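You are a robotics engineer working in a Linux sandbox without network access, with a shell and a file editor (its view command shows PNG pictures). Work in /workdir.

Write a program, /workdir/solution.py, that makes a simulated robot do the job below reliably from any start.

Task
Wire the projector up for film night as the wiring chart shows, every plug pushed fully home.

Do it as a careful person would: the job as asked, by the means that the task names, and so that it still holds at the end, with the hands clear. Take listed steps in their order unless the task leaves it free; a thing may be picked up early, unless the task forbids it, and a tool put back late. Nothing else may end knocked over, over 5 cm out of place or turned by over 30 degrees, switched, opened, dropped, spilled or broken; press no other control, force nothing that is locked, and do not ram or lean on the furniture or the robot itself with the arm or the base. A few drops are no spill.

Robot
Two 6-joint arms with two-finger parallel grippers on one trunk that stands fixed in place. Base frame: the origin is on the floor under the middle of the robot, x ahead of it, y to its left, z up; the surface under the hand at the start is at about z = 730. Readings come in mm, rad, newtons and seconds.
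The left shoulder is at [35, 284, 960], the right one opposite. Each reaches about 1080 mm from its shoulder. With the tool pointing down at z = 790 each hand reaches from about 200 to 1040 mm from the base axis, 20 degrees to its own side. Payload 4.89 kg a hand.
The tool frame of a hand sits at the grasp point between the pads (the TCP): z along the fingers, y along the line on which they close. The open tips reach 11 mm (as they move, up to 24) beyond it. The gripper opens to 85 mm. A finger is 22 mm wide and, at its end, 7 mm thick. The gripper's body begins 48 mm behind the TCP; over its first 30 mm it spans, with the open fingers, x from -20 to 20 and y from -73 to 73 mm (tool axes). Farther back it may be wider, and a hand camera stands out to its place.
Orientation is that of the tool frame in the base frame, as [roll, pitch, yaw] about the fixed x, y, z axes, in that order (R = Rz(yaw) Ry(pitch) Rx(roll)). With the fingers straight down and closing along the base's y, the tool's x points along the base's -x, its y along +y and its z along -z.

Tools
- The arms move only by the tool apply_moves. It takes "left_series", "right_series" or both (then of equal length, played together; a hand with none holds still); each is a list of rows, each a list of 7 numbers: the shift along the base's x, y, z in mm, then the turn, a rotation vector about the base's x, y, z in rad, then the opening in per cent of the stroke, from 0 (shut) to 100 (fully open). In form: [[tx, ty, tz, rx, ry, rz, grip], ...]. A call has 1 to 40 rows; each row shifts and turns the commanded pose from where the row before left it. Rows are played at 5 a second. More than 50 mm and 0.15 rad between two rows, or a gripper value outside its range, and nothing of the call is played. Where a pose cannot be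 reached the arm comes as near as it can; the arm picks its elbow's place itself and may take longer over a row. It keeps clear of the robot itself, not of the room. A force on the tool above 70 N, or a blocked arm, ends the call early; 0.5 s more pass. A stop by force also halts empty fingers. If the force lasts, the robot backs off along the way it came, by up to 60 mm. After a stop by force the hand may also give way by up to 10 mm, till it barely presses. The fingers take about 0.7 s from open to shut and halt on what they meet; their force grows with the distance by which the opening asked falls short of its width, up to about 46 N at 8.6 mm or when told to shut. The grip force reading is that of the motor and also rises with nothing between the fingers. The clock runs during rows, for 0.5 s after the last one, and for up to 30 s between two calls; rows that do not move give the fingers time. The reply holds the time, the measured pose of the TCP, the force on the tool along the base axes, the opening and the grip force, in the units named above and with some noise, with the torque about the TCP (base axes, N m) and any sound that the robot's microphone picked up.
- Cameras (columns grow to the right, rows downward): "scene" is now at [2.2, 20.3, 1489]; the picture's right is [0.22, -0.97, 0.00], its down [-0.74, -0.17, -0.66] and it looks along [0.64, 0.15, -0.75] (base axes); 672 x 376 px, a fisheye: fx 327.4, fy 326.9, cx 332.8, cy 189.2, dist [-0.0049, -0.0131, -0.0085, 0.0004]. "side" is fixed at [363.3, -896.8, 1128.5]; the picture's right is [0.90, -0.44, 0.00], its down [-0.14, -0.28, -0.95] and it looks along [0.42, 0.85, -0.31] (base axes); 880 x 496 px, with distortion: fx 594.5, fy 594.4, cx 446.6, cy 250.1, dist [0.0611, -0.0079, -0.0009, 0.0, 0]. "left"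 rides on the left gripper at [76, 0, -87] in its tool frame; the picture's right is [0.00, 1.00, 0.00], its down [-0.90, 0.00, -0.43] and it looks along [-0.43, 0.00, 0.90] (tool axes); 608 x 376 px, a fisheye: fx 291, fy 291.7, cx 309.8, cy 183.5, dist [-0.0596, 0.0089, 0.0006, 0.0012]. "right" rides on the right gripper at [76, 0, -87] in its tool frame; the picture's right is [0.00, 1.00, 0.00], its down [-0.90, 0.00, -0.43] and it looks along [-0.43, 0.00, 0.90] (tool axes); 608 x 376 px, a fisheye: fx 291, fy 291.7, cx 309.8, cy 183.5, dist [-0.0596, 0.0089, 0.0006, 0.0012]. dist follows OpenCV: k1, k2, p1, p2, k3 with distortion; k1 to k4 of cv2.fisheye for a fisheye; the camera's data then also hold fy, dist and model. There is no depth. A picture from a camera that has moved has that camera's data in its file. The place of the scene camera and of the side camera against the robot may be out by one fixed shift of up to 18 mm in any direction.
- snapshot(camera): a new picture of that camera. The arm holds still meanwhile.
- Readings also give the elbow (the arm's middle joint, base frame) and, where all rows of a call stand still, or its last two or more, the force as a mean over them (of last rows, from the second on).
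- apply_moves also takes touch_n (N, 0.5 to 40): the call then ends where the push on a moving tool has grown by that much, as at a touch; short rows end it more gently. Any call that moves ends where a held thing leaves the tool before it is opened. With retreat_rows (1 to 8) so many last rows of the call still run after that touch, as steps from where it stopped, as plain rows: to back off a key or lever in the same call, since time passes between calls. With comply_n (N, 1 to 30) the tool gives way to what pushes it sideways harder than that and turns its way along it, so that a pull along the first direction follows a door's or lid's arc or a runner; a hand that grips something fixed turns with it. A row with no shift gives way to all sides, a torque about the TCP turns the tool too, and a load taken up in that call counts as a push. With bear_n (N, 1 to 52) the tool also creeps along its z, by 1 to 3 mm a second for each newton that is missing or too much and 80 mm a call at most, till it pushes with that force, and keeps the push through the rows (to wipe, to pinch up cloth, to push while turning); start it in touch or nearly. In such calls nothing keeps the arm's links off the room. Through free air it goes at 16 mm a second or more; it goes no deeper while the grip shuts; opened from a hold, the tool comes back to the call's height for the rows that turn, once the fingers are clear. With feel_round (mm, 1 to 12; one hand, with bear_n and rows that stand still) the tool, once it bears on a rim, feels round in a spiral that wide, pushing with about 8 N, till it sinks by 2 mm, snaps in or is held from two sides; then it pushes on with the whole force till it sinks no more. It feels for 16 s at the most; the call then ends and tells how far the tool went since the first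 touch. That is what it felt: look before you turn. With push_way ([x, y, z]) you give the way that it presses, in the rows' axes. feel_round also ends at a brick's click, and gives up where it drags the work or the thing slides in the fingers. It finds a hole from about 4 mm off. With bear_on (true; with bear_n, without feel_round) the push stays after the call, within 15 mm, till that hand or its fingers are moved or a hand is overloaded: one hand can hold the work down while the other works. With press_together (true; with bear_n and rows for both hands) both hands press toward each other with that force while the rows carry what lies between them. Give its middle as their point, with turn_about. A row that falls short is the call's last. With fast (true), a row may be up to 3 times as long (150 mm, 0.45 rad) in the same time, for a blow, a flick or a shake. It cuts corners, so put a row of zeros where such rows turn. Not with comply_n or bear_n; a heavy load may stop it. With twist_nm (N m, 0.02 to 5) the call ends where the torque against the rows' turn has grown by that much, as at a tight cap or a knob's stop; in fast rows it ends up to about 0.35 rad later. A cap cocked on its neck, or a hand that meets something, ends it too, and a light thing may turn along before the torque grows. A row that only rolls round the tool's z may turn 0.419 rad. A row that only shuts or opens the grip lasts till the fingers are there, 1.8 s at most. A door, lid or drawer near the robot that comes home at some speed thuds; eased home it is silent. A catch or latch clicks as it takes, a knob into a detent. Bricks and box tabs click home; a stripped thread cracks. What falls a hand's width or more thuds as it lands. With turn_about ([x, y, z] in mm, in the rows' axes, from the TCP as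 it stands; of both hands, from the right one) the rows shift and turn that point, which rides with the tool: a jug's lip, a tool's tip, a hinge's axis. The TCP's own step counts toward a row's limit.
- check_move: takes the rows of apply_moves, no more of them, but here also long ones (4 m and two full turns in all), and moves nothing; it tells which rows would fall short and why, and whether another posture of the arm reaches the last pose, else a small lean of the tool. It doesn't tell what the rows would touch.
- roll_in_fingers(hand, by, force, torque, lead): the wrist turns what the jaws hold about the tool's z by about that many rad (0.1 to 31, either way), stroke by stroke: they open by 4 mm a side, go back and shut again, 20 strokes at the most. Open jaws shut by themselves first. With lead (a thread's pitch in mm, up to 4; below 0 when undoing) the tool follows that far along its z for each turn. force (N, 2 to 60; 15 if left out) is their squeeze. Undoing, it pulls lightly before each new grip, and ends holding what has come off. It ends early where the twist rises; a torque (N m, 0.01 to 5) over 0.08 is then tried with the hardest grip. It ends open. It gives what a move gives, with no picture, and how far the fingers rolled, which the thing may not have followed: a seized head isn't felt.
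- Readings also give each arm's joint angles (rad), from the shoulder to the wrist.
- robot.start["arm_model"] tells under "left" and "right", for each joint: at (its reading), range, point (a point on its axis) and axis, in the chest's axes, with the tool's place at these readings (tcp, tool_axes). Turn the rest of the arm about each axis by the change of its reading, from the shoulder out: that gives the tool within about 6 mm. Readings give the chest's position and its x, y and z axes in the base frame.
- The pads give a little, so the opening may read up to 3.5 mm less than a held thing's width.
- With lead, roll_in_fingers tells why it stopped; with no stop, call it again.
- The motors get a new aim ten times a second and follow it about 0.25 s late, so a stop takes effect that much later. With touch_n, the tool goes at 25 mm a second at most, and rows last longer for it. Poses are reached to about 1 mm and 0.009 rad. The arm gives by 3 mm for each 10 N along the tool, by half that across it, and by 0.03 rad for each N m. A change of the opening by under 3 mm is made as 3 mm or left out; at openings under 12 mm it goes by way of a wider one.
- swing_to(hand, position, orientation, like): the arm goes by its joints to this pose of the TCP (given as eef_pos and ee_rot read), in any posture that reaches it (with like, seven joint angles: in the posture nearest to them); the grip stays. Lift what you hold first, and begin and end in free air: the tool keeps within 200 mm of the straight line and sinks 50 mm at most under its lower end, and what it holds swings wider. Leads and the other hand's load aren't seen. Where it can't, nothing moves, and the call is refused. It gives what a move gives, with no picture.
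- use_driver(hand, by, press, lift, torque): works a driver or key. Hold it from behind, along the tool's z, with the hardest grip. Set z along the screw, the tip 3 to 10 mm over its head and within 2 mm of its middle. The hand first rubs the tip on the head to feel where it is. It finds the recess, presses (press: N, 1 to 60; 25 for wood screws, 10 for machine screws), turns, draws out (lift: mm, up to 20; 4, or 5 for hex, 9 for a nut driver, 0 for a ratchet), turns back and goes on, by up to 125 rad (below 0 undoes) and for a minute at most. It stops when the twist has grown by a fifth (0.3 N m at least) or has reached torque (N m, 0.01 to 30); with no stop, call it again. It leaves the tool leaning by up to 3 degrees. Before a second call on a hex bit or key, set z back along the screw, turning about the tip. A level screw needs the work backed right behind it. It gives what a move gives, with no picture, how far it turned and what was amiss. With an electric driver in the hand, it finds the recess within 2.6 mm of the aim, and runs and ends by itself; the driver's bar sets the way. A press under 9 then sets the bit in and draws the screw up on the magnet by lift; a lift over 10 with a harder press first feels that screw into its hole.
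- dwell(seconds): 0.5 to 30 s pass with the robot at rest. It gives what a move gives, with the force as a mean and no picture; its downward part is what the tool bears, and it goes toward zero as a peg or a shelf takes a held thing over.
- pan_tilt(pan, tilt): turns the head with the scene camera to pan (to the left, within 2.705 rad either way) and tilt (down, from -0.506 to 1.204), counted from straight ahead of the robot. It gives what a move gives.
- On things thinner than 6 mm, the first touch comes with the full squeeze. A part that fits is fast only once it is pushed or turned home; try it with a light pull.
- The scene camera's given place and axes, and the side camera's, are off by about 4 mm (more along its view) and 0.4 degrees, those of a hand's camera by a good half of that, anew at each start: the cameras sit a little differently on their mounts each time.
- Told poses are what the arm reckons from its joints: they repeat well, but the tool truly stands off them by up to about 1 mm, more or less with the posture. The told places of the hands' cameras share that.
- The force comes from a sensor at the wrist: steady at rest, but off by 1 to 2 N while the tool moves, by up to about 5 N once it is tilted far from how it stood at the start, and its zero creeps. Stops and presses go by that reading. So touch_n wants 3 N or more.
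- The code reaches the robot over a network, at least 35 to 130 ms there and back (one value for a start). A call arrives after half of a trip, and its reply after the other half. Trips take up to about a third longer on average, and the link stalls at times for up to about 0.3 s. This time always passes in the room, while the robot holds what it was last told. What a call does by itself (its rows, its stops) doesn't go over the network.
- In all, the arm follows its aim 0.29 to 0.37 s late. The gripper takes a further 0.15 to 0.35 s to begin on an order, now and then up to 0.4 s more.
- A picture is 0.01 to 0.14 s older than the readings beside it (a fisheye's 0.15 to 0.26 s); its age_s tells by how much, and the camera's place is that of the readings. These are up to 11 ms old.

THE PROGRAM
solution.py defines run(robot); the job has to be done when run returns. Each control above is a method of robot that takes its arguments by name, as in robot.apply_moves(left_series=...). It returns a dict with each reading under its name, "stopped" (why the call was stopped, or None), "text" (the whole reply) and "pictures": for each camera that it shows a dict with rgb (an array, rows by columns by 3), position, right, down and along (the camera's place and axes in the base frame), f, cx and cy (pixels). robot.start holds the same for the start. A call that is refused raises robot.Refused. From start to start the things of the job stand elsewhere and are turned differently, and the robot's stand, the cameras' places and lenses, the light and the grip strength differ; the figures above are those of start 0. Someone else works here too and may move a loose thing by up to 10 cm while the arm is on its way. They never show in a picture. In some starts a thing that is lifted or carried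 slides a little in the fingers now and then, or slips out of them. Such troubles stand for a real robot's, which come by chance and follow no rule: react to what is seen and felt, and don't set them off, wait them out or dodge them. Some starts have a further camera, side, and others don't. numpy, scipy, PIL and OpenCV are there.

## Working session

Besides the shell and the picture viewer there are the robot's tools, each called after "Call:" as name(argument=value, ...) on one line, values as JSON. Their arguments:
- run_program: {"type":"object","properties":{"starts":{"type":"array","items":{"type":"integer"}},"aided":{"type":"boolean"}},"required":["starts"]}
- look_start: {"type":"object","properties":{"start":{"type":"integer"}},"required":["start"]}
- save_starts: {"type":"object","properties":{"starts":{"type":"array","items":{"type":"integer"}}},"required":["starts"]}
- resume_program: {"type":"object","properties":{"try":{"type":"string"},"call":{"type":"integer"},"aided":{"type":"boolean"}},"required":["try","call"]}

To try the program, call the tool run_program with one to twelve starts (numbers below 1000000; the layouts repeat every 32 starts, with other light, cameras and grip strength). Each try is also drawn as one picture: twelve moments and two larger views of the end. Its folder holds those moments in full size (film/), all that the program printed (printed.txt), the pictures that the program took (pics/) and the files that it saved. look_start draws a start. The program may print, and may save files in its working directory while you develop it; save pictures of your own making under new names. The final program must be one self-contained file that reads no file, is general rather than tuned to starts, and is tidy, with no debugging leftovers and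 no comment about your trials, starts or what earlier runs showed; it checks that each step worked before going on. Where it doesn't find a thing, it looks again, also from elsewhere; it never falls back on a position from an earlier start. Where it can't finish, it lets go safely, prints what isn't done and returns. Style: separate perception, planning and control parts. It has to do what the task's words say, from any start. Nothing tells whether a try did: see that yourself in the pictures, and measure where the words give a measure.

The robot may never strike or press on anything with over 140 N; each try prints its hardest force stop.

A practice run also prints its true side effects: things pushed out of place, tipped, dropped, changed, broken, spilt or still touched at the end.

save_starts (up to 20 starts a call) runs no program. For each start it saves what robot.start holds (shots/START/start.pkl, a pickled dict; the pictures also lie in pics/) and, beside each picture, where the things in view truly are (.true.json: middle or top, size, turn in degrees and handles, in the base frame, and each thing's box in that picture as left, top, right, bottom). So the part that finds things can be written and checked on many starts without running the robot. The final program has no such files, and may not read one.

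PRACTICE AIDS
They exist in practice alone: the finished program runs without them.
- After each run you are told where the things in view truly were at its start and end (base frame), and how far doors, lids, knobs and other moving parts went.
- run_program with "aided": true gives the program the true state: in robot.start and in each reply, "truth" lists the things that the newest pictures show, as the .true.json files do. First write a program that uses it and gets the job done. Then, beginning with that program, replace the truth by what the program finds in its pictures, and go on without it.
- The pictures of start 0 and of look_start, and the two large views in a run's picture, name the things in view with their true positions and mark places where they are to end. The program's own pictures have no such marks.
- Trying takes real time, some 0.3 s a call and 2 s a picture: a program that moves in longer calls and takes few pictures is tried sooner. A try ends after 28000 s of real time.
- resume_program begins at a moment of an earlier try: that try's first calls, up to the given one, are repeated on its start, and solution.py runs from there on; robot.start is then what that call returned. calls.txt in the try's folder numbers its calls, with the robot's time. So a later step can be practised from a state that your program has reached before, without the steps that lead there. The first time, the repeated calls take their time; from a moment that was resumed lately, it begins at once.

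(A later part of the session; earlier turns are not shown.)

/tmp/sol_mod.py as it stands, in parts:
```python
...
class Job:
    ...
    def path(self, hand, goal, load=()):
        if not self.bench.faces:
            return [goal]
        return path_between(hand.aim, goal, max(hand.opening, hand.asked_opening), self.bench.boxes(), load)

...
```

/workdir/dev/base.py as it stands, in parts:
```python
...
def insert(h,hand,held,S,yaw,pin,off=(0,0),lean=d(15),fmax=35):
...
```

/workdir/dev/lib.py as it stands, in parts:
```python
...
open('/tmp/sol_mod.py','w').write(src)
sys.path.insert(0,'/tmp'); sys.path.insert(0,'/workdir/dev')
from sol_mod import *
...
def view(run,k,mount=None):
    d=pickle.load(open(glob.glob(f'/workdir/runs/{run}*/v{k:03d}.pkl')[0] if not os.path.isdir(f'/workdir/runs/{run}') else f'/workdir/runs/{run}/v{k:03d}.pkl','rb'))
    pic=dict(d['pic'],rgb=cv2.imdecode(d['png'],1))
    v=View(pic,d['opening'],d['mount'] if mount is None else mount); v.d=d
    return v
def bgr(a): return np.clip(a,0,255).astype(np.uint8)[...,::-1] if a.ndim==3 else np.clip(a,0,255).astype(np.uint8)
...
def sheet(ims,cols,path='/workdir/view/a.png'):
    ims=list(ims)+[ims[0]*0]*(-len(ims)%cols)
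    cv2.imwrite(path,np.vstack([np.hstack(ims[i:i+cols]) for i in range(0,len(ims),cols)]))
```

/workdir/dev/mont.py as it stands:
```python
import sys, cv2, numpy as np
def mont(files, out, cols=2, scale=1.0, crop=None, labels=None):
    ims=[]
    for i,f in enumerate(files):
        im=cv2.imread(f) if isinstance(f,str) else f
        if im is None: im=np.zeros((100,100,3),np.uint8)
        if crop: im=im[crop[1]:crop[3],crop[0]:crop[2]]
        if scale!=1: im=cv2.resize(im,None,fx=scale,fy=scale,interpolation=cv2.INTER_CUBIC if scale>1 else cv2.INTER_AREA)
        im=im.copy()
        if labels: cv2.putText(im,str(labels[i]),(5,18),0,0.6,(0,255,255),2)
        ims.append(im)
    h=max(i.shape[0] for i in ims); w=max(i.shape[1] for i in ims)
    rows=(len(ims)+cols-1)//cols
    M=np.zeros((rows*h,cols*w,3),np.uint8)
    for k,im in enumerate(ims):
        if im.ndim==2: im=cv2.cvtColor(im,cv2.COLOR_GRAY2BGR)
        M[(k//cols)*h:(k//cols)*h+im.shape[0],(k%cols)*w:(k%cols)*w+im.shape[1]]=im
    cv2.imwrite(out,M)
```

View /workdir/view/a.png

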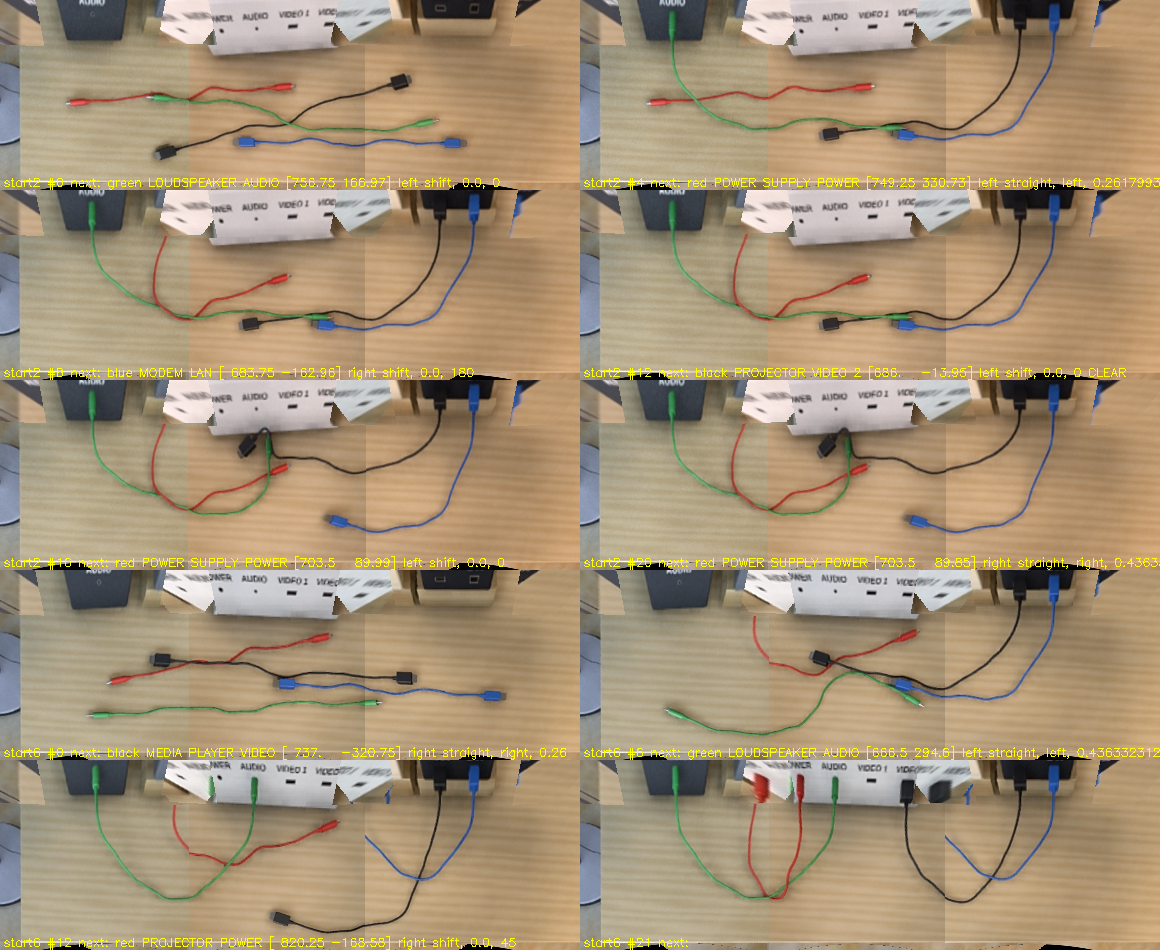

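```bash
cd /workdir; cat > dev/vw.py <<'E'
import sys; sys.path.insert(0,'/workdir/dev')
from lib import *
ims=[]
for a in sys.argv[1:]:
    run,_,sel=a.partition(':')
    for k in sel.split(','):
        im=bgr(view(run,int(k)).rgb)[::-1,::-1][:, 74:534].copy(); cv2.putText(im,run[4:]+' '+k,(3,370),0,0.45,(0,255,255),1); ims.append(im)
sheet(ims,3)
E
grep -n -B3 -A1 'HOOKED' runs/010_start2/log.txt | cut -c1-150; grep -B14 'HOOKED' runs/010_start2/log.txt | grep snap;  grep -B14 'HOOKED' runs/010_start0/log.txt | grep snap; python dev/vw.py 010_start5:97,98,100
```

```text
723-  gripped 0.0 [0.5  0.26 5.8 ]
724-  SETBACK the fingers closed on nothing
725-#411 t814.8 r n24 [719.3, -160.4, 776.5] h-85.8 l-0.1 F [0.9, -0.5, 0.0] w 0.0 {'touch_n': 6} ['stopped in row 4 (right hand): the held thing left
726:  HOOKED [ 719.3 -160.4  776.5] [ 0.9 -0.5  0. ]
727-#412 snap right view 110
#405 snap right view 109
#424 snap right view 106
```

View /workdir/view/a.png

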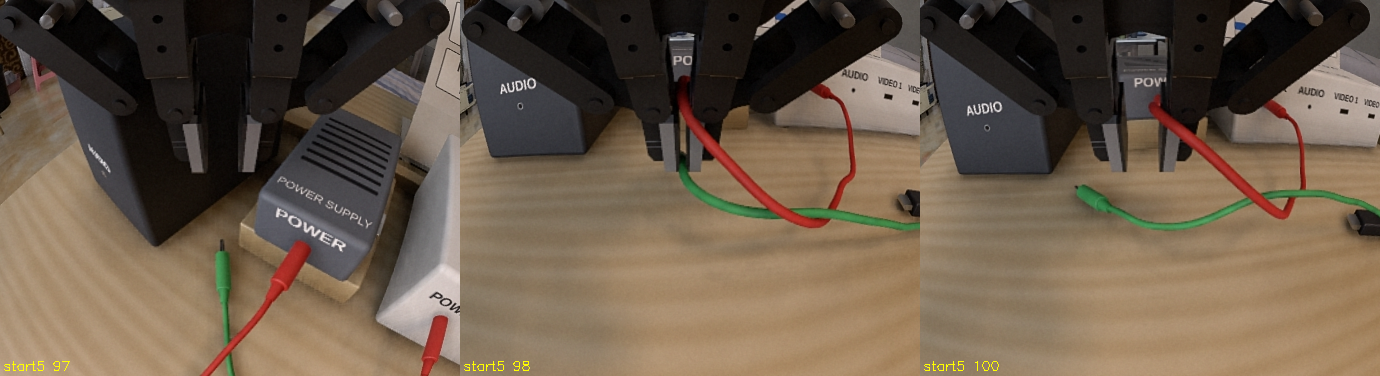

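```bash
cd /workdir; ls; wc -l parts/*; cat dev/build.sh; cat parts/10_model.py
```

```text
__pycache__
dev
parts
pics
runs
shots
solution.py
start0
view
  255 parts/10_model.py
   75 parts/20_cameras.py
  170 parts/30_sockets.py
  128 parts/40_plugs.py
   40 parts/50_reach.py
  212 parts/60_grasps.py
   99 parts/65_order.py
  117 parts/70_control.py
  114 parts/75_insertion.py
  300 parts/80_job.py
 1510 total
#!/bin/bash
# dev build: with harness; "final": without the DEV lines
cd /workdir
if [ "$1" = final ]; then cat parts/*.py | grep -v '# DEV' > solution.py
else cat parts/*.py $1 dev/harness.py > solution.py; fi
python -m py_compile solution.py && wc -l solution.py
"""Wires the projector up as the wiring chart shows.

Lengths are in mm, forces in N and angles in rad; places are in the robot's base frame.
A heading is an angle about the upright axis, counted from the base's x.
"""
from collections import Counter, defaultdict
from dataclasses import dataclass, replace
from functools import lru_cache

import cv2
import numpy as np
from scipy import ndimage
from scipy.optimize import least_squares
from scipy.spatial import cKDTree
from scipy.spatial.transform import Rotation

# =============================================================================
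# What the things and the robot look like
# =============================================================================

HANDS = ("left", "right")
UP = np.array([0.0, 0.0, 1.0])
TABLE_Z, TABLE_EDGE_X = 730.0, 585.0


@dataclass(frozen=True)
class PlugShape:
    """A plug in its own frame: the origin in the middle of its body, x toward the pin."""
    width: float
    height: float
    pin: float
    round: bool
    socket: str


PLUGS = {
    "red": PlugShape(12.0, 12.0, 10.0, True, "POWER"),
    "green": PlugShape(11.0, 11.0, 14.0, True, "AUDIO"),
    "black": PlugShape(21.0, 12.0, 9.0, False, "VIDEO"),
    "blue": PlugShape(16.0, 14.0, 13.0, False, "LAN"),
}
HALF_BODY = 15.0
BOOT_END = -25.0
LEAD_WIDTH = 4.0


@dataclass(frozen=True)
class DeviceShape:
    """A device seen from its front. Sockets are given by their place to the right of the middle."""
    sockets: tuple
    light_print: bool
    width: float
    depth: float
    height: float
    plinth: bool


DEVICES = {
    "PROJECTOR": DeviceShape((("POWER", -90.0), ("AUDIO", -30.0), ("VIDEO 1", 30.0), ("VIDEO 2", 90.0)),
                             False, 250, 171, 93, False),
    "LOUDSPEAKER": DeviceShape((("AUDIO", 0.0),), True, 110, 159, 153, False),
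    "POWER SUPPLY": DeviceShape((("POWER", 0.0),), True, 74, 135, 80, True),
    "MODEM": DeviceShape((("LAN", -26.0), ("WAN", 26.0)), False, 106, 125, 79, True),
    "MEDIA PLAYER": DeviceShape((("VIDEO", -28.0), ("LAN", 28.0)), True, 112, 120, 77, True),
}
SOCKET_HEIGHT = 52.0
PLINTH_HEIGHT, PLINTH_SIDE, PLINTH_FRONT = 34.0, 12.0, 5.0
SOCKET_HOLES = {"POWER": (5.8, 5.8), "AUDIO": (3.9, 3.9), "VIDEO": (14.3, 4.9),
                "LAN": (12.1, 8.5), "WAN": (12.1, 8.5)}
SOCKET_RIM = 1.0
LABEL_EM, LABEL_RISE = 12.2, 17.5

# Bold sans capitals: the advance and the strokes' corners, in hundredths of an em.
GLYPHS = {
    "A": (72, "8,-3 35,69 37,69 64,-3; 19,23 53,23"),
    "C": (72, "63,52 54,62 39,65 23,61 13,48 11,34 13,21 23,8 39,4 54,8 64,19"),
    "D": (72, "14,-3 14,72; 14,63 36,63 51,58 59,47 61,34 59,22 51,10 37,6 14,6"),
    "E": (67, "14,-3 14,72; 14,63 56,63; 14,35 53,35; 14,6 58,6"),
    "I": (28, "14,-3 14,72"),
    "J": (56, "22,63 41,63; 41,72 41,20 37,8 26,4 15,8 9,17"),
    "K": (72, "14,-3 14,72; 62,72 16,29; 34,42 66,-3"),
    "L": (61, "14,-3 14,72; 14,6 53,6"),
    "M": (83, "13,-3 13,69 17,69 41,2 43,2 67,69 70,69 70,-3"),
    "N": (72, "13,-3 13,69 16,69 56,0 59,0 59,72"),
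    "O": (78, "39,65 23,61 14,50 11,34 14,19 23,8 39,4 55,8 64,19 67,34 64,50 55,61 39,65"),
    "P": (67, "14,-3 14,72; 14,63 40,63 52,58 56,47 52,35 40,30 14,30"),
    "R": (72, "14,-3 14,72; 14,63 44,63 56,58 60,48 56,37 44,32 14,32; 42,32 63,-3"),
    "S": (67, "54,54 47,62 33,65 19,62 13,51 19,41 47,31 56,20 50,8 34,4 18,7 10,17"),
    "T": (61, "6,63 55,63; 30,63 30,-3"),
    "U": (72, "13,72 13,25 18,10 36,4 53,10 59,25 59,72"),
    "V": (67, "7,72 32,0 35,0 60,72"),
    "W": (94, "7,72 24,0 27,0 46,69 48,69 67,0 70,0 87,72"),
    "Y": (67, "8,72 33,28 59,72; 33,28 33,-3"),
    "1": (56, "11,51 29,64; 30,72 30,-3; 11,5 48,5"),
    "2": (56, "11,52 17,62 28,65 40,61 44,51 38,38 18,22 10,8; 9,6 47,6"),
    " ": (28, ""),
}
CAP_HEIGHT, STROKE = 69, 14

FINGER_WIDTH, FINGER_THICKNESS, FINGER_REACH, FULL_OPENING = 22.0, 7.0, 24.0, 85.0
CAMERA_IN_TOOL = np.array([76.0, 0.0, -87.0])
CAMERA_TILT = np.radians(25.5)


# =============================================================================
# Geometry
# =============================================================================

def ahead(heading):
    return np.array([np.cos(heading), np.sin(heading), 0.0])


def rightward(heading):
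    return np.array([np.sin(heading), -np.cos(heading), 0.0])


def heading_of(vector):
    return np.arctan2(vector[1], vector[0])


def wrapped(angle):
    return (angle + np.pi) % (2 * np.pi) - np.pi


def turned(heading, pitch=0.0):
    """The frame whose x points along the heading, raised by pitch."""
    return Rotation.from_euler("yz", [-pitch, heading]).as_matrix()


def tool_axes(heading, lean):
    """Fingers down and leaning toward the heading, with the camera behind them."""
    return turned(heading, lean) @ np.diag([-1.0, 1.0, -1.0])


def grid(centre, right, down, width, height, step):
    """Points of a flat patch, as rows by columns by 3."""
    across, along = ((np.arange(n) - (n - 1) / 2) * step
                     for n in (round(width / step), round(height / step)))
    return centre + across[None, :, None] * right + along[:, None, None] * down


def ramp(value, none, full):
    return np.clip((value - none) / (full - none), 0.0, 1.0)


@dataclass(frozen=True)
class Pose:
    """Where a hand's grasp point is, which way the hand faces and how far its fingers lean that way."""
    place: np.ndarray
    heading: float
    lean: float

    @property
    def axes(self):
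        return tool_axes(self.heading, self.lean)

    def shifted(self, shift):
        return replace(self, place=self.place + shift)

    def toward(self, other, part):
        return Pose(self.place + part * (other.place - self.place),
                    self.heading + part * (other.heading - self.heading),
                    self.lean + part * (other.lean - self.lean))


def pose_of(place, axes):
    heading = wrapped(heading_of(axes[:, 1]) - np.pi / 2)
    return Pose(place, heading, np.arctan2(axes[:, 2] @ ahead(heading), -axes[2, 2]))


@dataclass(frozen=True)
class Box:
    """An upright box, between two corners in the frame of an origin and a heading."""
    origin: np.ndarray
    heading: float
    low: tuple
    high: tuple

    def local(self, points):
        return (points - self.origin) @ turned(self.heading)

    def distance(self, points):
        local = self.local(points)
        beyond = np.maximum(np.array(self.low) - local, local - np.array(self.high))
        return np.linalg.norm(np.maximum(beyond, 0), axis=-1) + np.minimum(beyond.max(axis=-1), 0)

    def hides(self, eye, points, margin):
        start = self.local(eye)
        way = self.local(points) - start + 1e-9
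        first, second = (np.array(self.low) - margin - start) / way, (np.array(self.high) + margin - start) / way
        enters, leaves = np.minimum(first, second).max(axis=-1), np.maximum(first, second).min(axis=-1)
        return (enters < leaves) & (enters < 1) & (leaves > 0)


@dataclass
class Face:
    """A device's front: its middle at socket height, the heading into it, and the sockets that have a plug."""
    name: str
    middle: np.ndarray
    heading: float
    score: float = 0.0
    taken: frozenset = frozenset()

    @property
    def shape(self):
        return DEVICES[self.name]

    def point(self, right, up=0.0):
        return self.middle + right * rightward(self.heading) + up * UP

    def seated(self, label, colour):
        """The plug as it sits home in that socket."""
        middle = self.point(dict(self.shape.sockets)[label]) - HALF_BODY * ahead(self.heading)
        return Plug(colour, np.array([*middle[:2], TABLE_Z + SOCKET_HEIGHT]), self.heading)

    def boxes(self):
        shape, foot = self.shape, np.array([*self.middle[:2], TABLE_Z])
        half = shape.width / 2
        boxes = [Box(foot, self.heading, (0, -half, -10), (shape.depth, half, shape.height))]
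        if shape.plinth:
            half += PLINTH_SIDE
            boxes.append(Box(foot, self.heading, (-PLINTH_FRONT, -half, -10), (shape.depth, half, PLINTH_HEIGHT)))
        return boxes


@dataclass(eq=False)
class Plug:
    colour: str
    middle: np.ndarray
    heading: float
    score: float = 0.0
    lead: tuple = ()

    @property
    def shape(self):
        return PLUGS[self.colour]

    def point(self, along):
        return self.middle + along * ahead(self.heading)

    def box(self):
        across, up = self.shape.width / 2, self.shape.height / 2
        return Box(self.middle, self.heading, (BOOT_END, -across, -up), (HALF_BODY + self.shape.pin, across, up))


@dataclass(frozen=True)
class Socket:
    """A socket that the chart names, and the colour of the lead that goes into it."""
    device: str
    label: str
    colour: str

    def __str__(self):
        return f"{self.colour} lead into {self.device} {self.label}"
```

```bash
cd /workdir; cat parts/80_job.py
```

```text
# =============================================================================
# The job
# =============================================================================

WIRING = [Socket("POWER SUPPLY", "POWER", "red"), Socket("PROJECTOR", "POWER", "red"),
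          Socket("LOUDSPEAKER", "AUDIO", "green"), Socket("PROJECTOR", "AUDIO", "green"),
          Socket("MEDIA PLAYER", "VIDEO", "black"), Socket("PROJECTOR", "VIDEO 2", "black"),
          Socket("MODEM", "LAN", "blue"), Socket("MEDIA PLAYER", "LAN", "blue")]
CARRY_Z, SNAG_FORCE, MOST_STEPS = 835.0, 8.0, 26


def facing_ahead(x, y, z, lean_degrees=0.0):
    return Pose(np.array([x, y, z], float), 0.0, np.radians(lean_degrees))


class Job:

    def __init__(self, robot):
        self.body = Body(robot)
        self.hands = {hand.name: hand for hand in self.body.hands}
        self.reaches = {name: Reach(robot.start, name) for name in HANDS}
        self.bench = Bench()
        self.maps = []

    def planner(self):
        return GraspPlanner(self.reaches, self.bench.boxes())

    def table_map(self, view, centre, radius, step):
        return TableMap(view, list(self.bench.faces.values()), self.bench.seated_plugs(), centre, radius, step)

    # ---- moving about

    @staticmethod
    def parking(hand):
        return facing_ahead(540, 600 * hand.side, 1000)

    def path(self, hand, goal, load=()):
        if not self.bench.faces:
            return [goal]
        return path_between(hand.aim, goal, max(hand.opening, hand.asked_opening), self.bench.boxes(), load)

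    def bring(self, hand, goal):
        """Moves the empty hand to the goal, and the other one out of its way."""
        other = self.body.other(hand)
        self.body.go({other: self.path(other, self.parking(other)), hand: self.path(hand, goal)}, settle=3)

    def within_reach(self, hand, pose):
        """The pose, or one nearer and higher that the hand reaches with room to spare."""
        while self.bench.faces and room_at(pose, hand.asked_opening, self.bench.boxes()) < 5:
            pose = pose.shifted(np.array([-5.0, 0.0, 5.0]))
        while self.reaches[hand.name].spare(pose) < SPARE_REACH + 5 and pose.place[0] > 400:
            pose = pose.shifted(np.array([-7.0, 7.0 * hand.side, 0.0]))
        return pose

    def look_from(self, hand, pose):
        self.bring(hand, self.within_reach(hand, pose))
        return hand.look()

    def look_in_pair(self, left_pose, right_pose):
        goals = dict(zip(self.body.hands, (left_pose, right_pose)))
        for hand in goals:
            hand.asked_opening = FULL_OPENING
        self.body.go({hand: self.path(hand, self.within_reach(hand, pose)) for hand, pose in goals.items()}, settle=3)
        return [hand.look() for hand in goals]

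    # ---- looking

    def find_devices(self, names):
        faces, views = self.bench.faces, []
        taken = {name: faces[name].taken if name in faces else frozenset() for name in names}
        for x, stations in ((730, ((280, -150), (80, -370))), (640, ((380, -50), (180, -480))),
                            (690, ((330, -260), (0, -560)))):
            for left_y, right_y in stations:
                views += self.look_in_pair(facing_ahead(x, left_y, 925, 42), facing_ahead(x, right_y, 925, 42))
            found = find_faces(views, taken)
            log('FOUND', list(found.values()))  # DEV
            faces.update(found)
            if len(found) == len(names):
                return views
        raise Setback("cannot find the " + ", ".join(set(names) - set(found)))

    def calibrate(self, hand):
        """Finds how the hand's camera sits on its mount, from views of the projector's front."""
        face = self.bench.faces["PROJECTOR"]
        views = [self.look_from(hand, viewpoint(face.point(-50 * hand.side, 10), face.heading + np.radians(heading),
                                                np.radians(lean), distance, np.radians(above)))
                 for heading, lean, distance, above in ((0, 45, 230, 0), (-38, 35, 230, -3), (-38, 5, 230, 0),
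                                                        (0, 0, 210, 0), (38, 5, 230, 0), (38, 35, 230, -3),
                                                        (0, 30, 170, 8), (0, 15, 230, -15))]
        fitted, mount = fit_face(views, face, with_mount=True)
        log(hand.name, fitted, mount[:3], np.degrees(mount[3:]))  # DEV
        hand.mount, self.bench.faces["PROJECTOR"] = mount, fitted

    def follow_devices(self, views):
        """Keeps up with the devices that stand loose; tells whether the views showed them all."""
        for name, face in self.bench.faces.items():
            if not face.shape.plinth:
                fitted, _ = fit_face(views, face)
                log('  refit', name, fitted and (fitted.middle - face.middle, round(np.degrees(fitted.heading - face.heading), 1), round(fitted.score, 2)))  # DEV
                if fitted is None or fitted.score < 0.65:
                    return False
                if np.linalg.norm((fitted.middle - face.middle)[:2]) > 5:
                    self.bench.faces[name] = fitted
        return True

    def survey(self):
        """Looks over the table; gives the loose plugs."""
        bench = self.bench
        left, middle, right = (facing_ahead(685, bench.faces["PROJECTOR"].middle[1] + aside, 957, 10)
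                               for aside in (345, 0, -360))
        views = self.look_in_pair(left, right)
        views.append(self.look_from(self.hands["left" if middle.place[1] > 0 else "right"], middle))
        log('VIEWS')  # DEV
        if not self.follow_devices(views):
            self.find_devices([name for name, shape in DEVICES.items() if not shape.plinth])
        self.maps = [self.table_map(view, np.array([780.0, view.place[1]]), 310, 1.25) for view in views]
        log('  shown', [(s.colour, [x if x is None else round(x, 2) for x in (t.shows_seated(bench.seat(s)) for t in self.maps)]) for s in bench.sockets if bench.is_done(s)])  # DEV
        plugs = []
        for colour in PLUGS:
            plugs += distinct([plug for table in self.maps for plug in table.plugs(colour)])[:len(bench.to_do(colour))]
        log('survey', [(p.colour, p.middle[:2], round(np.degrees(p.heading)), round(p.score, 2)) for p in plugs])  # DEV
        return plugs

    def choose(self, plugs):
        planner = self.planner()
        for task in self.bench.order(plugs):
            grasp = planner.best_grasp(task, Clutter(self.maps, task.plug))
            if grasp:
                log('CHOSEN', task.socket, task.plug.middle[:2], grasp.hand, grasp.style, 'CLEAR' if task.keep_out else '')  # DEV
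                return task, grasp
        raise Setback("no loose plug is in sight and in reach")

    def look_closely(self, task, grasp):
        """Measures the plug with the hand that is to take it; gives the grasp as planned anew."""
        for _ in range(2):
            hand = self.hands[grasp.hand]
            hand.asked_opening = min(grasp.opening, 35.0)
            table = self.table_map(self.look_from(hand, grasp.lookout), task.plug.middle, 170, 0.8)
            near = [plug for plug in table.plugs(task.plug.colour)
                    if plug.score > 0.6 and np.linalg.norm(plug.middle - task.plug.middle) < 30]
            log('  close', [(p.middle[:2], round(np.degrees(p.heading)), round(p.score, 2)) for p in near], true_plug(self, task.plug))  # DEV
            if not near:
                raise Setback("the plug is not where it was seen")
            task.plug = near[0]
            grasp = self.planner().best_grasp(task, Clutter([table], task.plug), hand.name)
            if grasp is None:
                raise Setback("the plug cannot be reached")
            log('  grasp', grasp.hand, grasp.style, round(grasp.cost, 2), grasp.height)  # DEV
            if grasp.hand == hand.name:
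                break
        return grasp

    # ---- taking, carrying and laying down

    def take(self, hand, grasp):
        hand.asked_opening = grasp.opening
        self.bring(hand, grasp.hover)
        if hand.go(grasp.pose.shifted(14 * UP), step=5, settle=2, touch_n=5):
            if grasp.height:
                hand.go(grasp.pose, step=1.5, touch_n=4)
            elif hand.go(grasp.pose.shifted(4 * UP), step=2.5, touch_n=4):
                if hand.go(grasp.pose.shifted(-3 * UP), step=0.8, touch_n=4):
                    hand.forget_aim()
        short = hand.place[2] - grasp.pose.place[2]
        log('  touched', round(short, 2), hand.force)  # DEV
        if short > 5.5:
            raise Setback("something is in the fingers' way")
        hand.shift(0.0 * UP if grasp.height else 0.7 * UP, settle=2)
        hand.grip(0.0)
        log('  gripped', hand.opening, hand.place - grasp.pose.place)  # DEV
        if hand.opening < 1.5:
            raise Setback("the fingers closed on nothing")

    def carry(self, hand, *poses):
        """Moves what the hand holds, and stops at a pull on its lead."""
        width = hand.opening
        arrived = hand.go(*poses, step=5, settle=2, touch_n=SNAG_FORCE)
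        if abs(hand.opening - width) > 2.0:
            raise Setback("the plug has slipped")
        if not arrived:
            log('  SNAG', hand.place, hand.force); hand.look()  # DEV
            raise Setback("the lead is caught")

    def lift(self, hand, plug, z):
        start = hand.aim
        rise = z - start.place[2]
        back = -0.3 * rise * ahead(plug.heading)
        top = start.shifted(rise * UP + back)
        if room_at(top, hand.opening, self.bench.boxes()) < 10 or self.reaches[hand.name].spare(top) < SPARE_REACH:
            top = start.shifted(rise * UP)
        self.carry(hand, start.shifted(20 * UP), top)

    def lay_down(self, hand, pose):
        self.carry(hand, *self.path(hand, pose.shifted(max(hand.aim.place[2] - pose.place[2], 30.0) * UP)))
        if hand.go(pose.shifted(15 * UP), step=5, touch_n=5):
            hand.go(pose.shifted(1.0 * UP), step=2, touch_n=4)

    def let_go(self, hand):
        """Opens the fingers a little and draws them out upward."""
        if hand.asked_opening < hand.opening:
            hand.grip(hand.opening + 12)
        out = hand.aim.shifted(-35 * hand.axes[:, 2])
        free = hand.go(out, out.shifted(max(0.0, 880 - out.place[2]) * UP), step=5, touch_n=6)
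        if not free: log('  HOOKED', hand.place, hand.force)  # DEV

    # ---- plugging in

    def measure_socket(self, hand, socket, load):
        face, seat, views = self.bench.faces[socket.device], self.bench.seat(socket), []
        side = np.sign((hand.place - seat.middle) @ rightward(face.heading)) or 1.0
        for aside in (35 * side, -35 * side):
            place = seat.point(-60) + 75 * UP + aside * rightward(face.heading)
            pose = self.within_reach(hand, Pose(place, face.heading, np.radians(40)))
            self.carry(hand, *self.path(hand, pose, load))
            views.append(hand.look())
        fitted, _ = fit_face(views, face)
        log('  socket', fitted and (fitted.middle, fitted.middle - face.middle, round(np.degrees(fitted.heading), 1), round(fitted.score, 2)))  # DEV
        if fitted is None or fitted.score < 0.65:
            raise Setback("the socket is not where it was seen")
        self.bench.faces[socket.device] = fitted

    def plug_in(self, hand, task):
        plug, lean = task.plug, pose_of(hand.place, hand.axes).lean
        held = hand.axes.T @ (plug.middle - hand.place) * [1, 0, 1]
        load = [held + hand.axes.T @ ahead(plug.heading) * along for along in (0, HALF_BODY + plug.shape.pin)]
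        hand.look()  # DEV
        self.lift(hand, plug, CARRY_Z)
        self.measure_socket(hand, task.socket, load)
        insertion = Insertion(hand, held, lean, self.bench.seat(task.socket))
        self.carry(hand, insertion.pose(-35, up=25), insertion.pose(-18))
        hand.look()  # DEV
        try:
            insertion.run()
        except Setback:
            if hand.asked_opening < hand.opening:
                hand.go(insertion.pose(-45), step=4, touch_n=SNAG_FORCE + 4)
            raise
        log('  RESULT', task.socket, hand.name, round(insertion.depth, 1), self.body.sounds)  # DEV
        self.bench.mark(task.socket, True)

    # ---- one step, and the whole

    def handle(self, task, grasp):
        """Takes a plug, and plugs it in or lays it down in a better place."""
        hand = self.hands[grasp.hand]
        try:
            self.take(hand, grasp)
            if grasp.for_plugging and abs(hand.opening - task.plug.shape.width) < 1.5:
                self.plug_in(hand, task)
            else:
                rest = self.planner().resting_pose(task, grasp, Clutter(self.maps, task.plug))
                log('  rest', rest.place, round(np.degrees(rest.heading)))  # DEV
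                self.lift(hand, task.plug, hand.place[2] + 40)
                self.lay_down(hand, rest)
        except Setback as setback:
            log('  SETBACK', setback)  # DEV
            if hand.asked_opening < hand.opening > 1.5:
                self.put_back(hand, grasp)
        self.let_go(hand)
        hand.look()  # DEV

    def put_back(self, hand, grasp):
        try:
            self.carry(hand, hand.aim.shifted(max(0.0, CARRY_Z - 20 - hand.place[2]) * UP))
            self.lay_down(hand, grasp.pose)
        except Setback as setback:
            log('  SETBACK2', setback)  # DEV

    def run(self):
        views = self.find_devices(list(DEVICES))
        for hand in self.body.hands:
            self.calibrate(hand)
            for view in views[hand.side < 0::2]:
                view.set_mount(hand.mount)
        for name, face in self.bench.faces.items():
            if name != "PROJECTOR":
                self.bench.faces[name] = fit_face(views, face)[0] or face
        self.bench.sockets = WIRING
        for _ in range(MOST_STEPS):
            plugs = self.survey()
            if not self.bench.to_do():
                break
            try:
                task, grasp = self.choose(plugs)
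            except Setback as setback:
                log('  SETBACK', setback)  # DEV
                break
            try:
                grasp = self.look_closely(task, grasp)
                self.handle(task, grasp)
            except Setback as setback:
                log('  SETBACK', setback)  # DEV
            task.tries[grasp.style] += 1
        self.body.go({hand: self.path(hand, self.parking(hand)) for hand in self.body.hands})
        print("not done:", [str(s) for s in self.bench.to_do()], _ + 1)


def run(robot):
    Job(robot).run()
```

```bash
cd /workdir; cat parts/70_control.py parts/75_insertion.py
```

```text
# =============================================================================
# Control
# =============================================================================

class Setback(Exception):
    """A step did not work out; the job goes on from a new look at the table."""


class Hand:
    """One arm with its gripper and camera. It keeps track of the pose that the arm was told."""

    def __init__(self, body, name):
        self.body, self.name = body, name
        self.side = 1 if name == "left" else -1
        self.mount = np.zeros(6)
        self.asked_opening = FULL_OPENING
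        self.forget_aim()

    def _reading(self, name):
        return self.body.reading[f"{self.name}_{name}"]

    @property
    def place(self):
        return np.array(self._reading("eef_pos"), float)

    @property
    def axes(self):
        return Rotation.from_euler("xyz", self._reading("ee_rot")).as_matrix()

    @property
    def force(self):
        return np.array(self._reading("contact_force"), float)

    @property
    def torque(self):
        return np.array(self._reading("ft_torque"), float)

    @property
    def opening(self):
        return float(self._reading("grip_width"))

    @property
    def aim(self):
        return pose_of(self.aim_place, self.aim_axes)

    def forget_aim(self):
        self.aim_place, self.aim_axes = self.place, self.axes

    def still_row(self):
        return [0.0] * 6 + [float(np.clip(100 * self.asked_opening / FULL_OPENING, 0, 100))]

    def rows_through(self, poses, step):
        """Rows that lead through the poses; the aim moves on to the last one."""
        rows = []
        for goal in poses:
            start = self.aim
            turn = abs(goal.heading - start.heading) + abs(goal.lean - start.lean)
            count = max(1, int(np.ceil(max(np.linalg.norm(goal.place - start.place) / step,
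                                           turn / min(0.12, step / 100)))))
            for k in range(1, count + 1):
                pose = start.toward(goal, k / count)
                twist = Rotation.from_matrix(pose.axes @ self.aim_axes.T).as_rotvec()
                rows.append([*map(float, pose.place - self.aim_place), *map(float, twist), self.still_row()[6]])
                self.aim_place, self.aim_axes = pose.place, pose.axes
        return rows

    def go(self, *poses, step=40.0, settle=0, **guards):
        """Moves through the poses; tells whether it got there unstopped."""
        return self.body.play({self: self.rows_through(poses, step)}, settle, **guards)

    def shift(self, shift, **options):
        return self.go(self.aim.shifted(shift), **options)

    def grip(self, opening):
        self.asked_opening = opening
        self.body.play({self: [self.still_row()]}, settle=2)

    def look(self):
        picture = self.body.robot.snapshot(camera=self.name)["pictures"][self.name]
        return View(picture, self.opening, self.mount)


class Body:
    """Plays the hands' rows and keeps the newest readings and the sounds."""

    def __init__(self, robot):
        self.robot, self.reading = robot, robot.start
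        self.sounds = []
        self.hands = [Hand(self, name) for name in HANDS]

    def heard(self, sound):
        return any(sound in line for line in self.sounds)

    def other(self, hand):
        return next(h for h in self.hands if h is not hand)

    def go(self, goals, settle=0):
        """Moves several hands at once, each through its poses."""
        return self.play({hand: hand.rows_through(poses, 40.0) for hand, poses in goals.items()}, settle)

    def play(self, rows, settle=0, **guards):
        length = max(map(len, rows.values())) + settle
        rows = {hand: series + [hand.still_row()] * (length - len(series)) for hand, series in rows.items()}
        for first in range(0, length, 40):
            series = {f"{hand.name}_series": part[first:first + 40] for hand, part in rows.items()}
            self.reading = self.robot.apply_moves(**series, **guards)
            self.sounds += [line for line in self.reading["text"].splitlines() if line.startswith("heard")]
            if self.reading["stopped"]:
                for hand in rows:
                    hand.forget_aim()
                return False
        for hand in rows:
            if np.linalg.norm(hand.force) < 4.0:
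                hand.aim_place = hand.aim_place + 0.25 * (hand.place - hand.aim_place)
        return True



class Insertion:
    """Feels a held plug into its socket and pushes it till it snaps home."""

    SEARCH = ((0, 0), (0, 2.2), (0, -2.2), (2, 0), (-2, 0), (0, 4.4), (0, -4.4),
              (2, 2.2), (-2, 2.2), (2, -2.2), (-2, -2.2))
    TOUCH, PROBE, BY_FRICTION, FROM_BEHIND = 2.5, 8.5, 24.0, 56.0
    GIVE = 0.3
    MOST_SLIDE = 60.0

    def __init__(self, hand, held, lean, seat):
        """held is the place of the plug's middle in the tool frame."""
        self.hand, self.held, self.lean, self.seat = hand, held, lean, seat
        self.zero_force, self.zero_torque = hand.force, hand.torque

    def pose(self, depth, right=0.0, up=0.0):
        """The hand's pose with the pin's tip so deep in the socket."""
        middle = self.seat.point(depth - self.seat.shape.pin) + right * rightward(self.seat.heading) + up * UP
        return Pose(middle - tool_axes(self.seat.heading, self.lean) @ self.held, self.seat.heading, self.lean)

    @property
    def depth(self):
        middle = self.hand.place + self.hand.axes @ self.held
        return self.seat.shape.pin + (middle - self.seat.middle) @ ahead(self.seat.heading)

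    @property
    def inward(self):
        return ahead(self.hand.aim.heading)

    @property
    def push(self):
        return (self.zero_force - self.hand.force) @ self.inward

    @property
    def snapped(self):
        return self.hand.body.heard("snap")

    def ease_off(self, more=0.0):
        self.hand.shift(-(self.GIVE * max(self.push - 2.0, 0.0) + more) * self.inward, step=3, settle=2)

    def probe(self, start, offset):
        """Pushes lightly at a place; gives the depths of the first touch and of the stop."""
        for _ in range(2):
            self.hand.go(self.pose(start, *offset), step=3, settle=2)
        self.zero_force, self.zero_torque = self.hand.force, self.hand.torque
        log('  TRY', self.seat.colour, self.hand.name, offset)  # DEV
        touch = np.inf
        while self.push < self.PROBE and not self.snapped:
            if self.depth > self.seat.shape.pin + 5 or not self.hand.shift(self.inward, settle=2):
                raise Setback("the pin meets no socket")
            log('    in', np.array([self.depth, self.push]), (self.hand.force - self.zero_force)[1:], self.snapped)  # DEV
            if self.push > self.TOUCH:
                touch = min(touch, self.depth)
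        return touch, self.depth

    def find_hole(self):
        """In the hole the pin sinks as the push grows; on the case it stops dead."""
        start, stops = -6.0, {}
        if not self.hand.go(self.pose(start), step=4, touch_n=5):
            start = self.depth - 5.0
        for offset in self.SEARCH:
            touch, stops[offset] = self.probe(start, offset)
            deepest = max(stops, key=stops.get)
            sank = stops[deepest] - min(stops.values()) > 1.3
            if self.snapped or stops[offset] - touch > 0.7 or (sank and deepest == offset):
                return
            start = min(stops.values()) - 3.0
            self.ease_off(self.depth - start)
            if sank:
                self.probe(start, deepest)
                return
        raise Setback("the pin does not find its hole")

    def drive(self, most_push):
        """Pushes in small steps, giving way sideways and turning with a device that slides."""
        while not self.snapped and self.push < most_push and self.depth < self.seat.shape.pin + self.MOST_SLIDE:
            force, torque = self.hand.force - self.zero_force, self.hand.torque - self.zero_torque
            mouth = self.hand.axes @ self.held + HALF_BODY * self.inward
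            moment = (torque - np.cross(mouth, force))[2]
            turn = np.clip(0.025 * (moment - np.clip(moment, -0.04, 0.04)), -0.008, 0.008)
            aside = np.clip(0.1 * (force + self.push * self.inward), -0.6, 0.6)
            aim = self.hand.aim
            place = aim.place + 1.2 * self.inward + aside + mouth - turned(turn) @ mouth
            if not self.hand.go(Pose(place, aim.heading + turn, aim.lean), settle=2):
                break
            log('    dr', np.array([self.depth, self.push]), (self.hand.force - self.zero_force)[1:], round(moment, 2), round(np.degrees(aim.heading), 1), self.hand.opening, self.snapped)  # DEV
        self.ease_off()

    def take_from_behind(self):
        """Takes the half-seated plug by its boot, so that the fingers' edges push on its body."""
        hand, width = self.hand, self.seat.shape.width
        hand.grip(width + 9)
        edge = hand.axes @ [-FINGER_WIDTH / 2, 0, FINGER_REACH]
        for shift in (hand.axes @ self.held + (BOOT_END + 2) * self.inward - 2.5 * UP - edge, -6.0 * self.inward):
            hand.shift(shift, step=5, settle=2)
            self.held = self.held - hand.axes.T @ shift
            hand.grip(0.0)
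            log('  BEHIND', hand.opening, hand.force - self.zero_force); hand.look()  # DEV
            if 1.5 < hand.opening < width - 2:
                return
            hand.grip(width + 9)
        raise Setback("the plug is not in its socket")

    def run(self):
        self.hand.body.sounds.clear()
        self.find_hole()
        self.drive(self.BY_FRICTION)
        if not self.snapped:
            self.take_from_behind()
            self.drive(self.FROM_BEHIND)
        if not self.snapped:
            raise Setback("the plug does not snap home")
```

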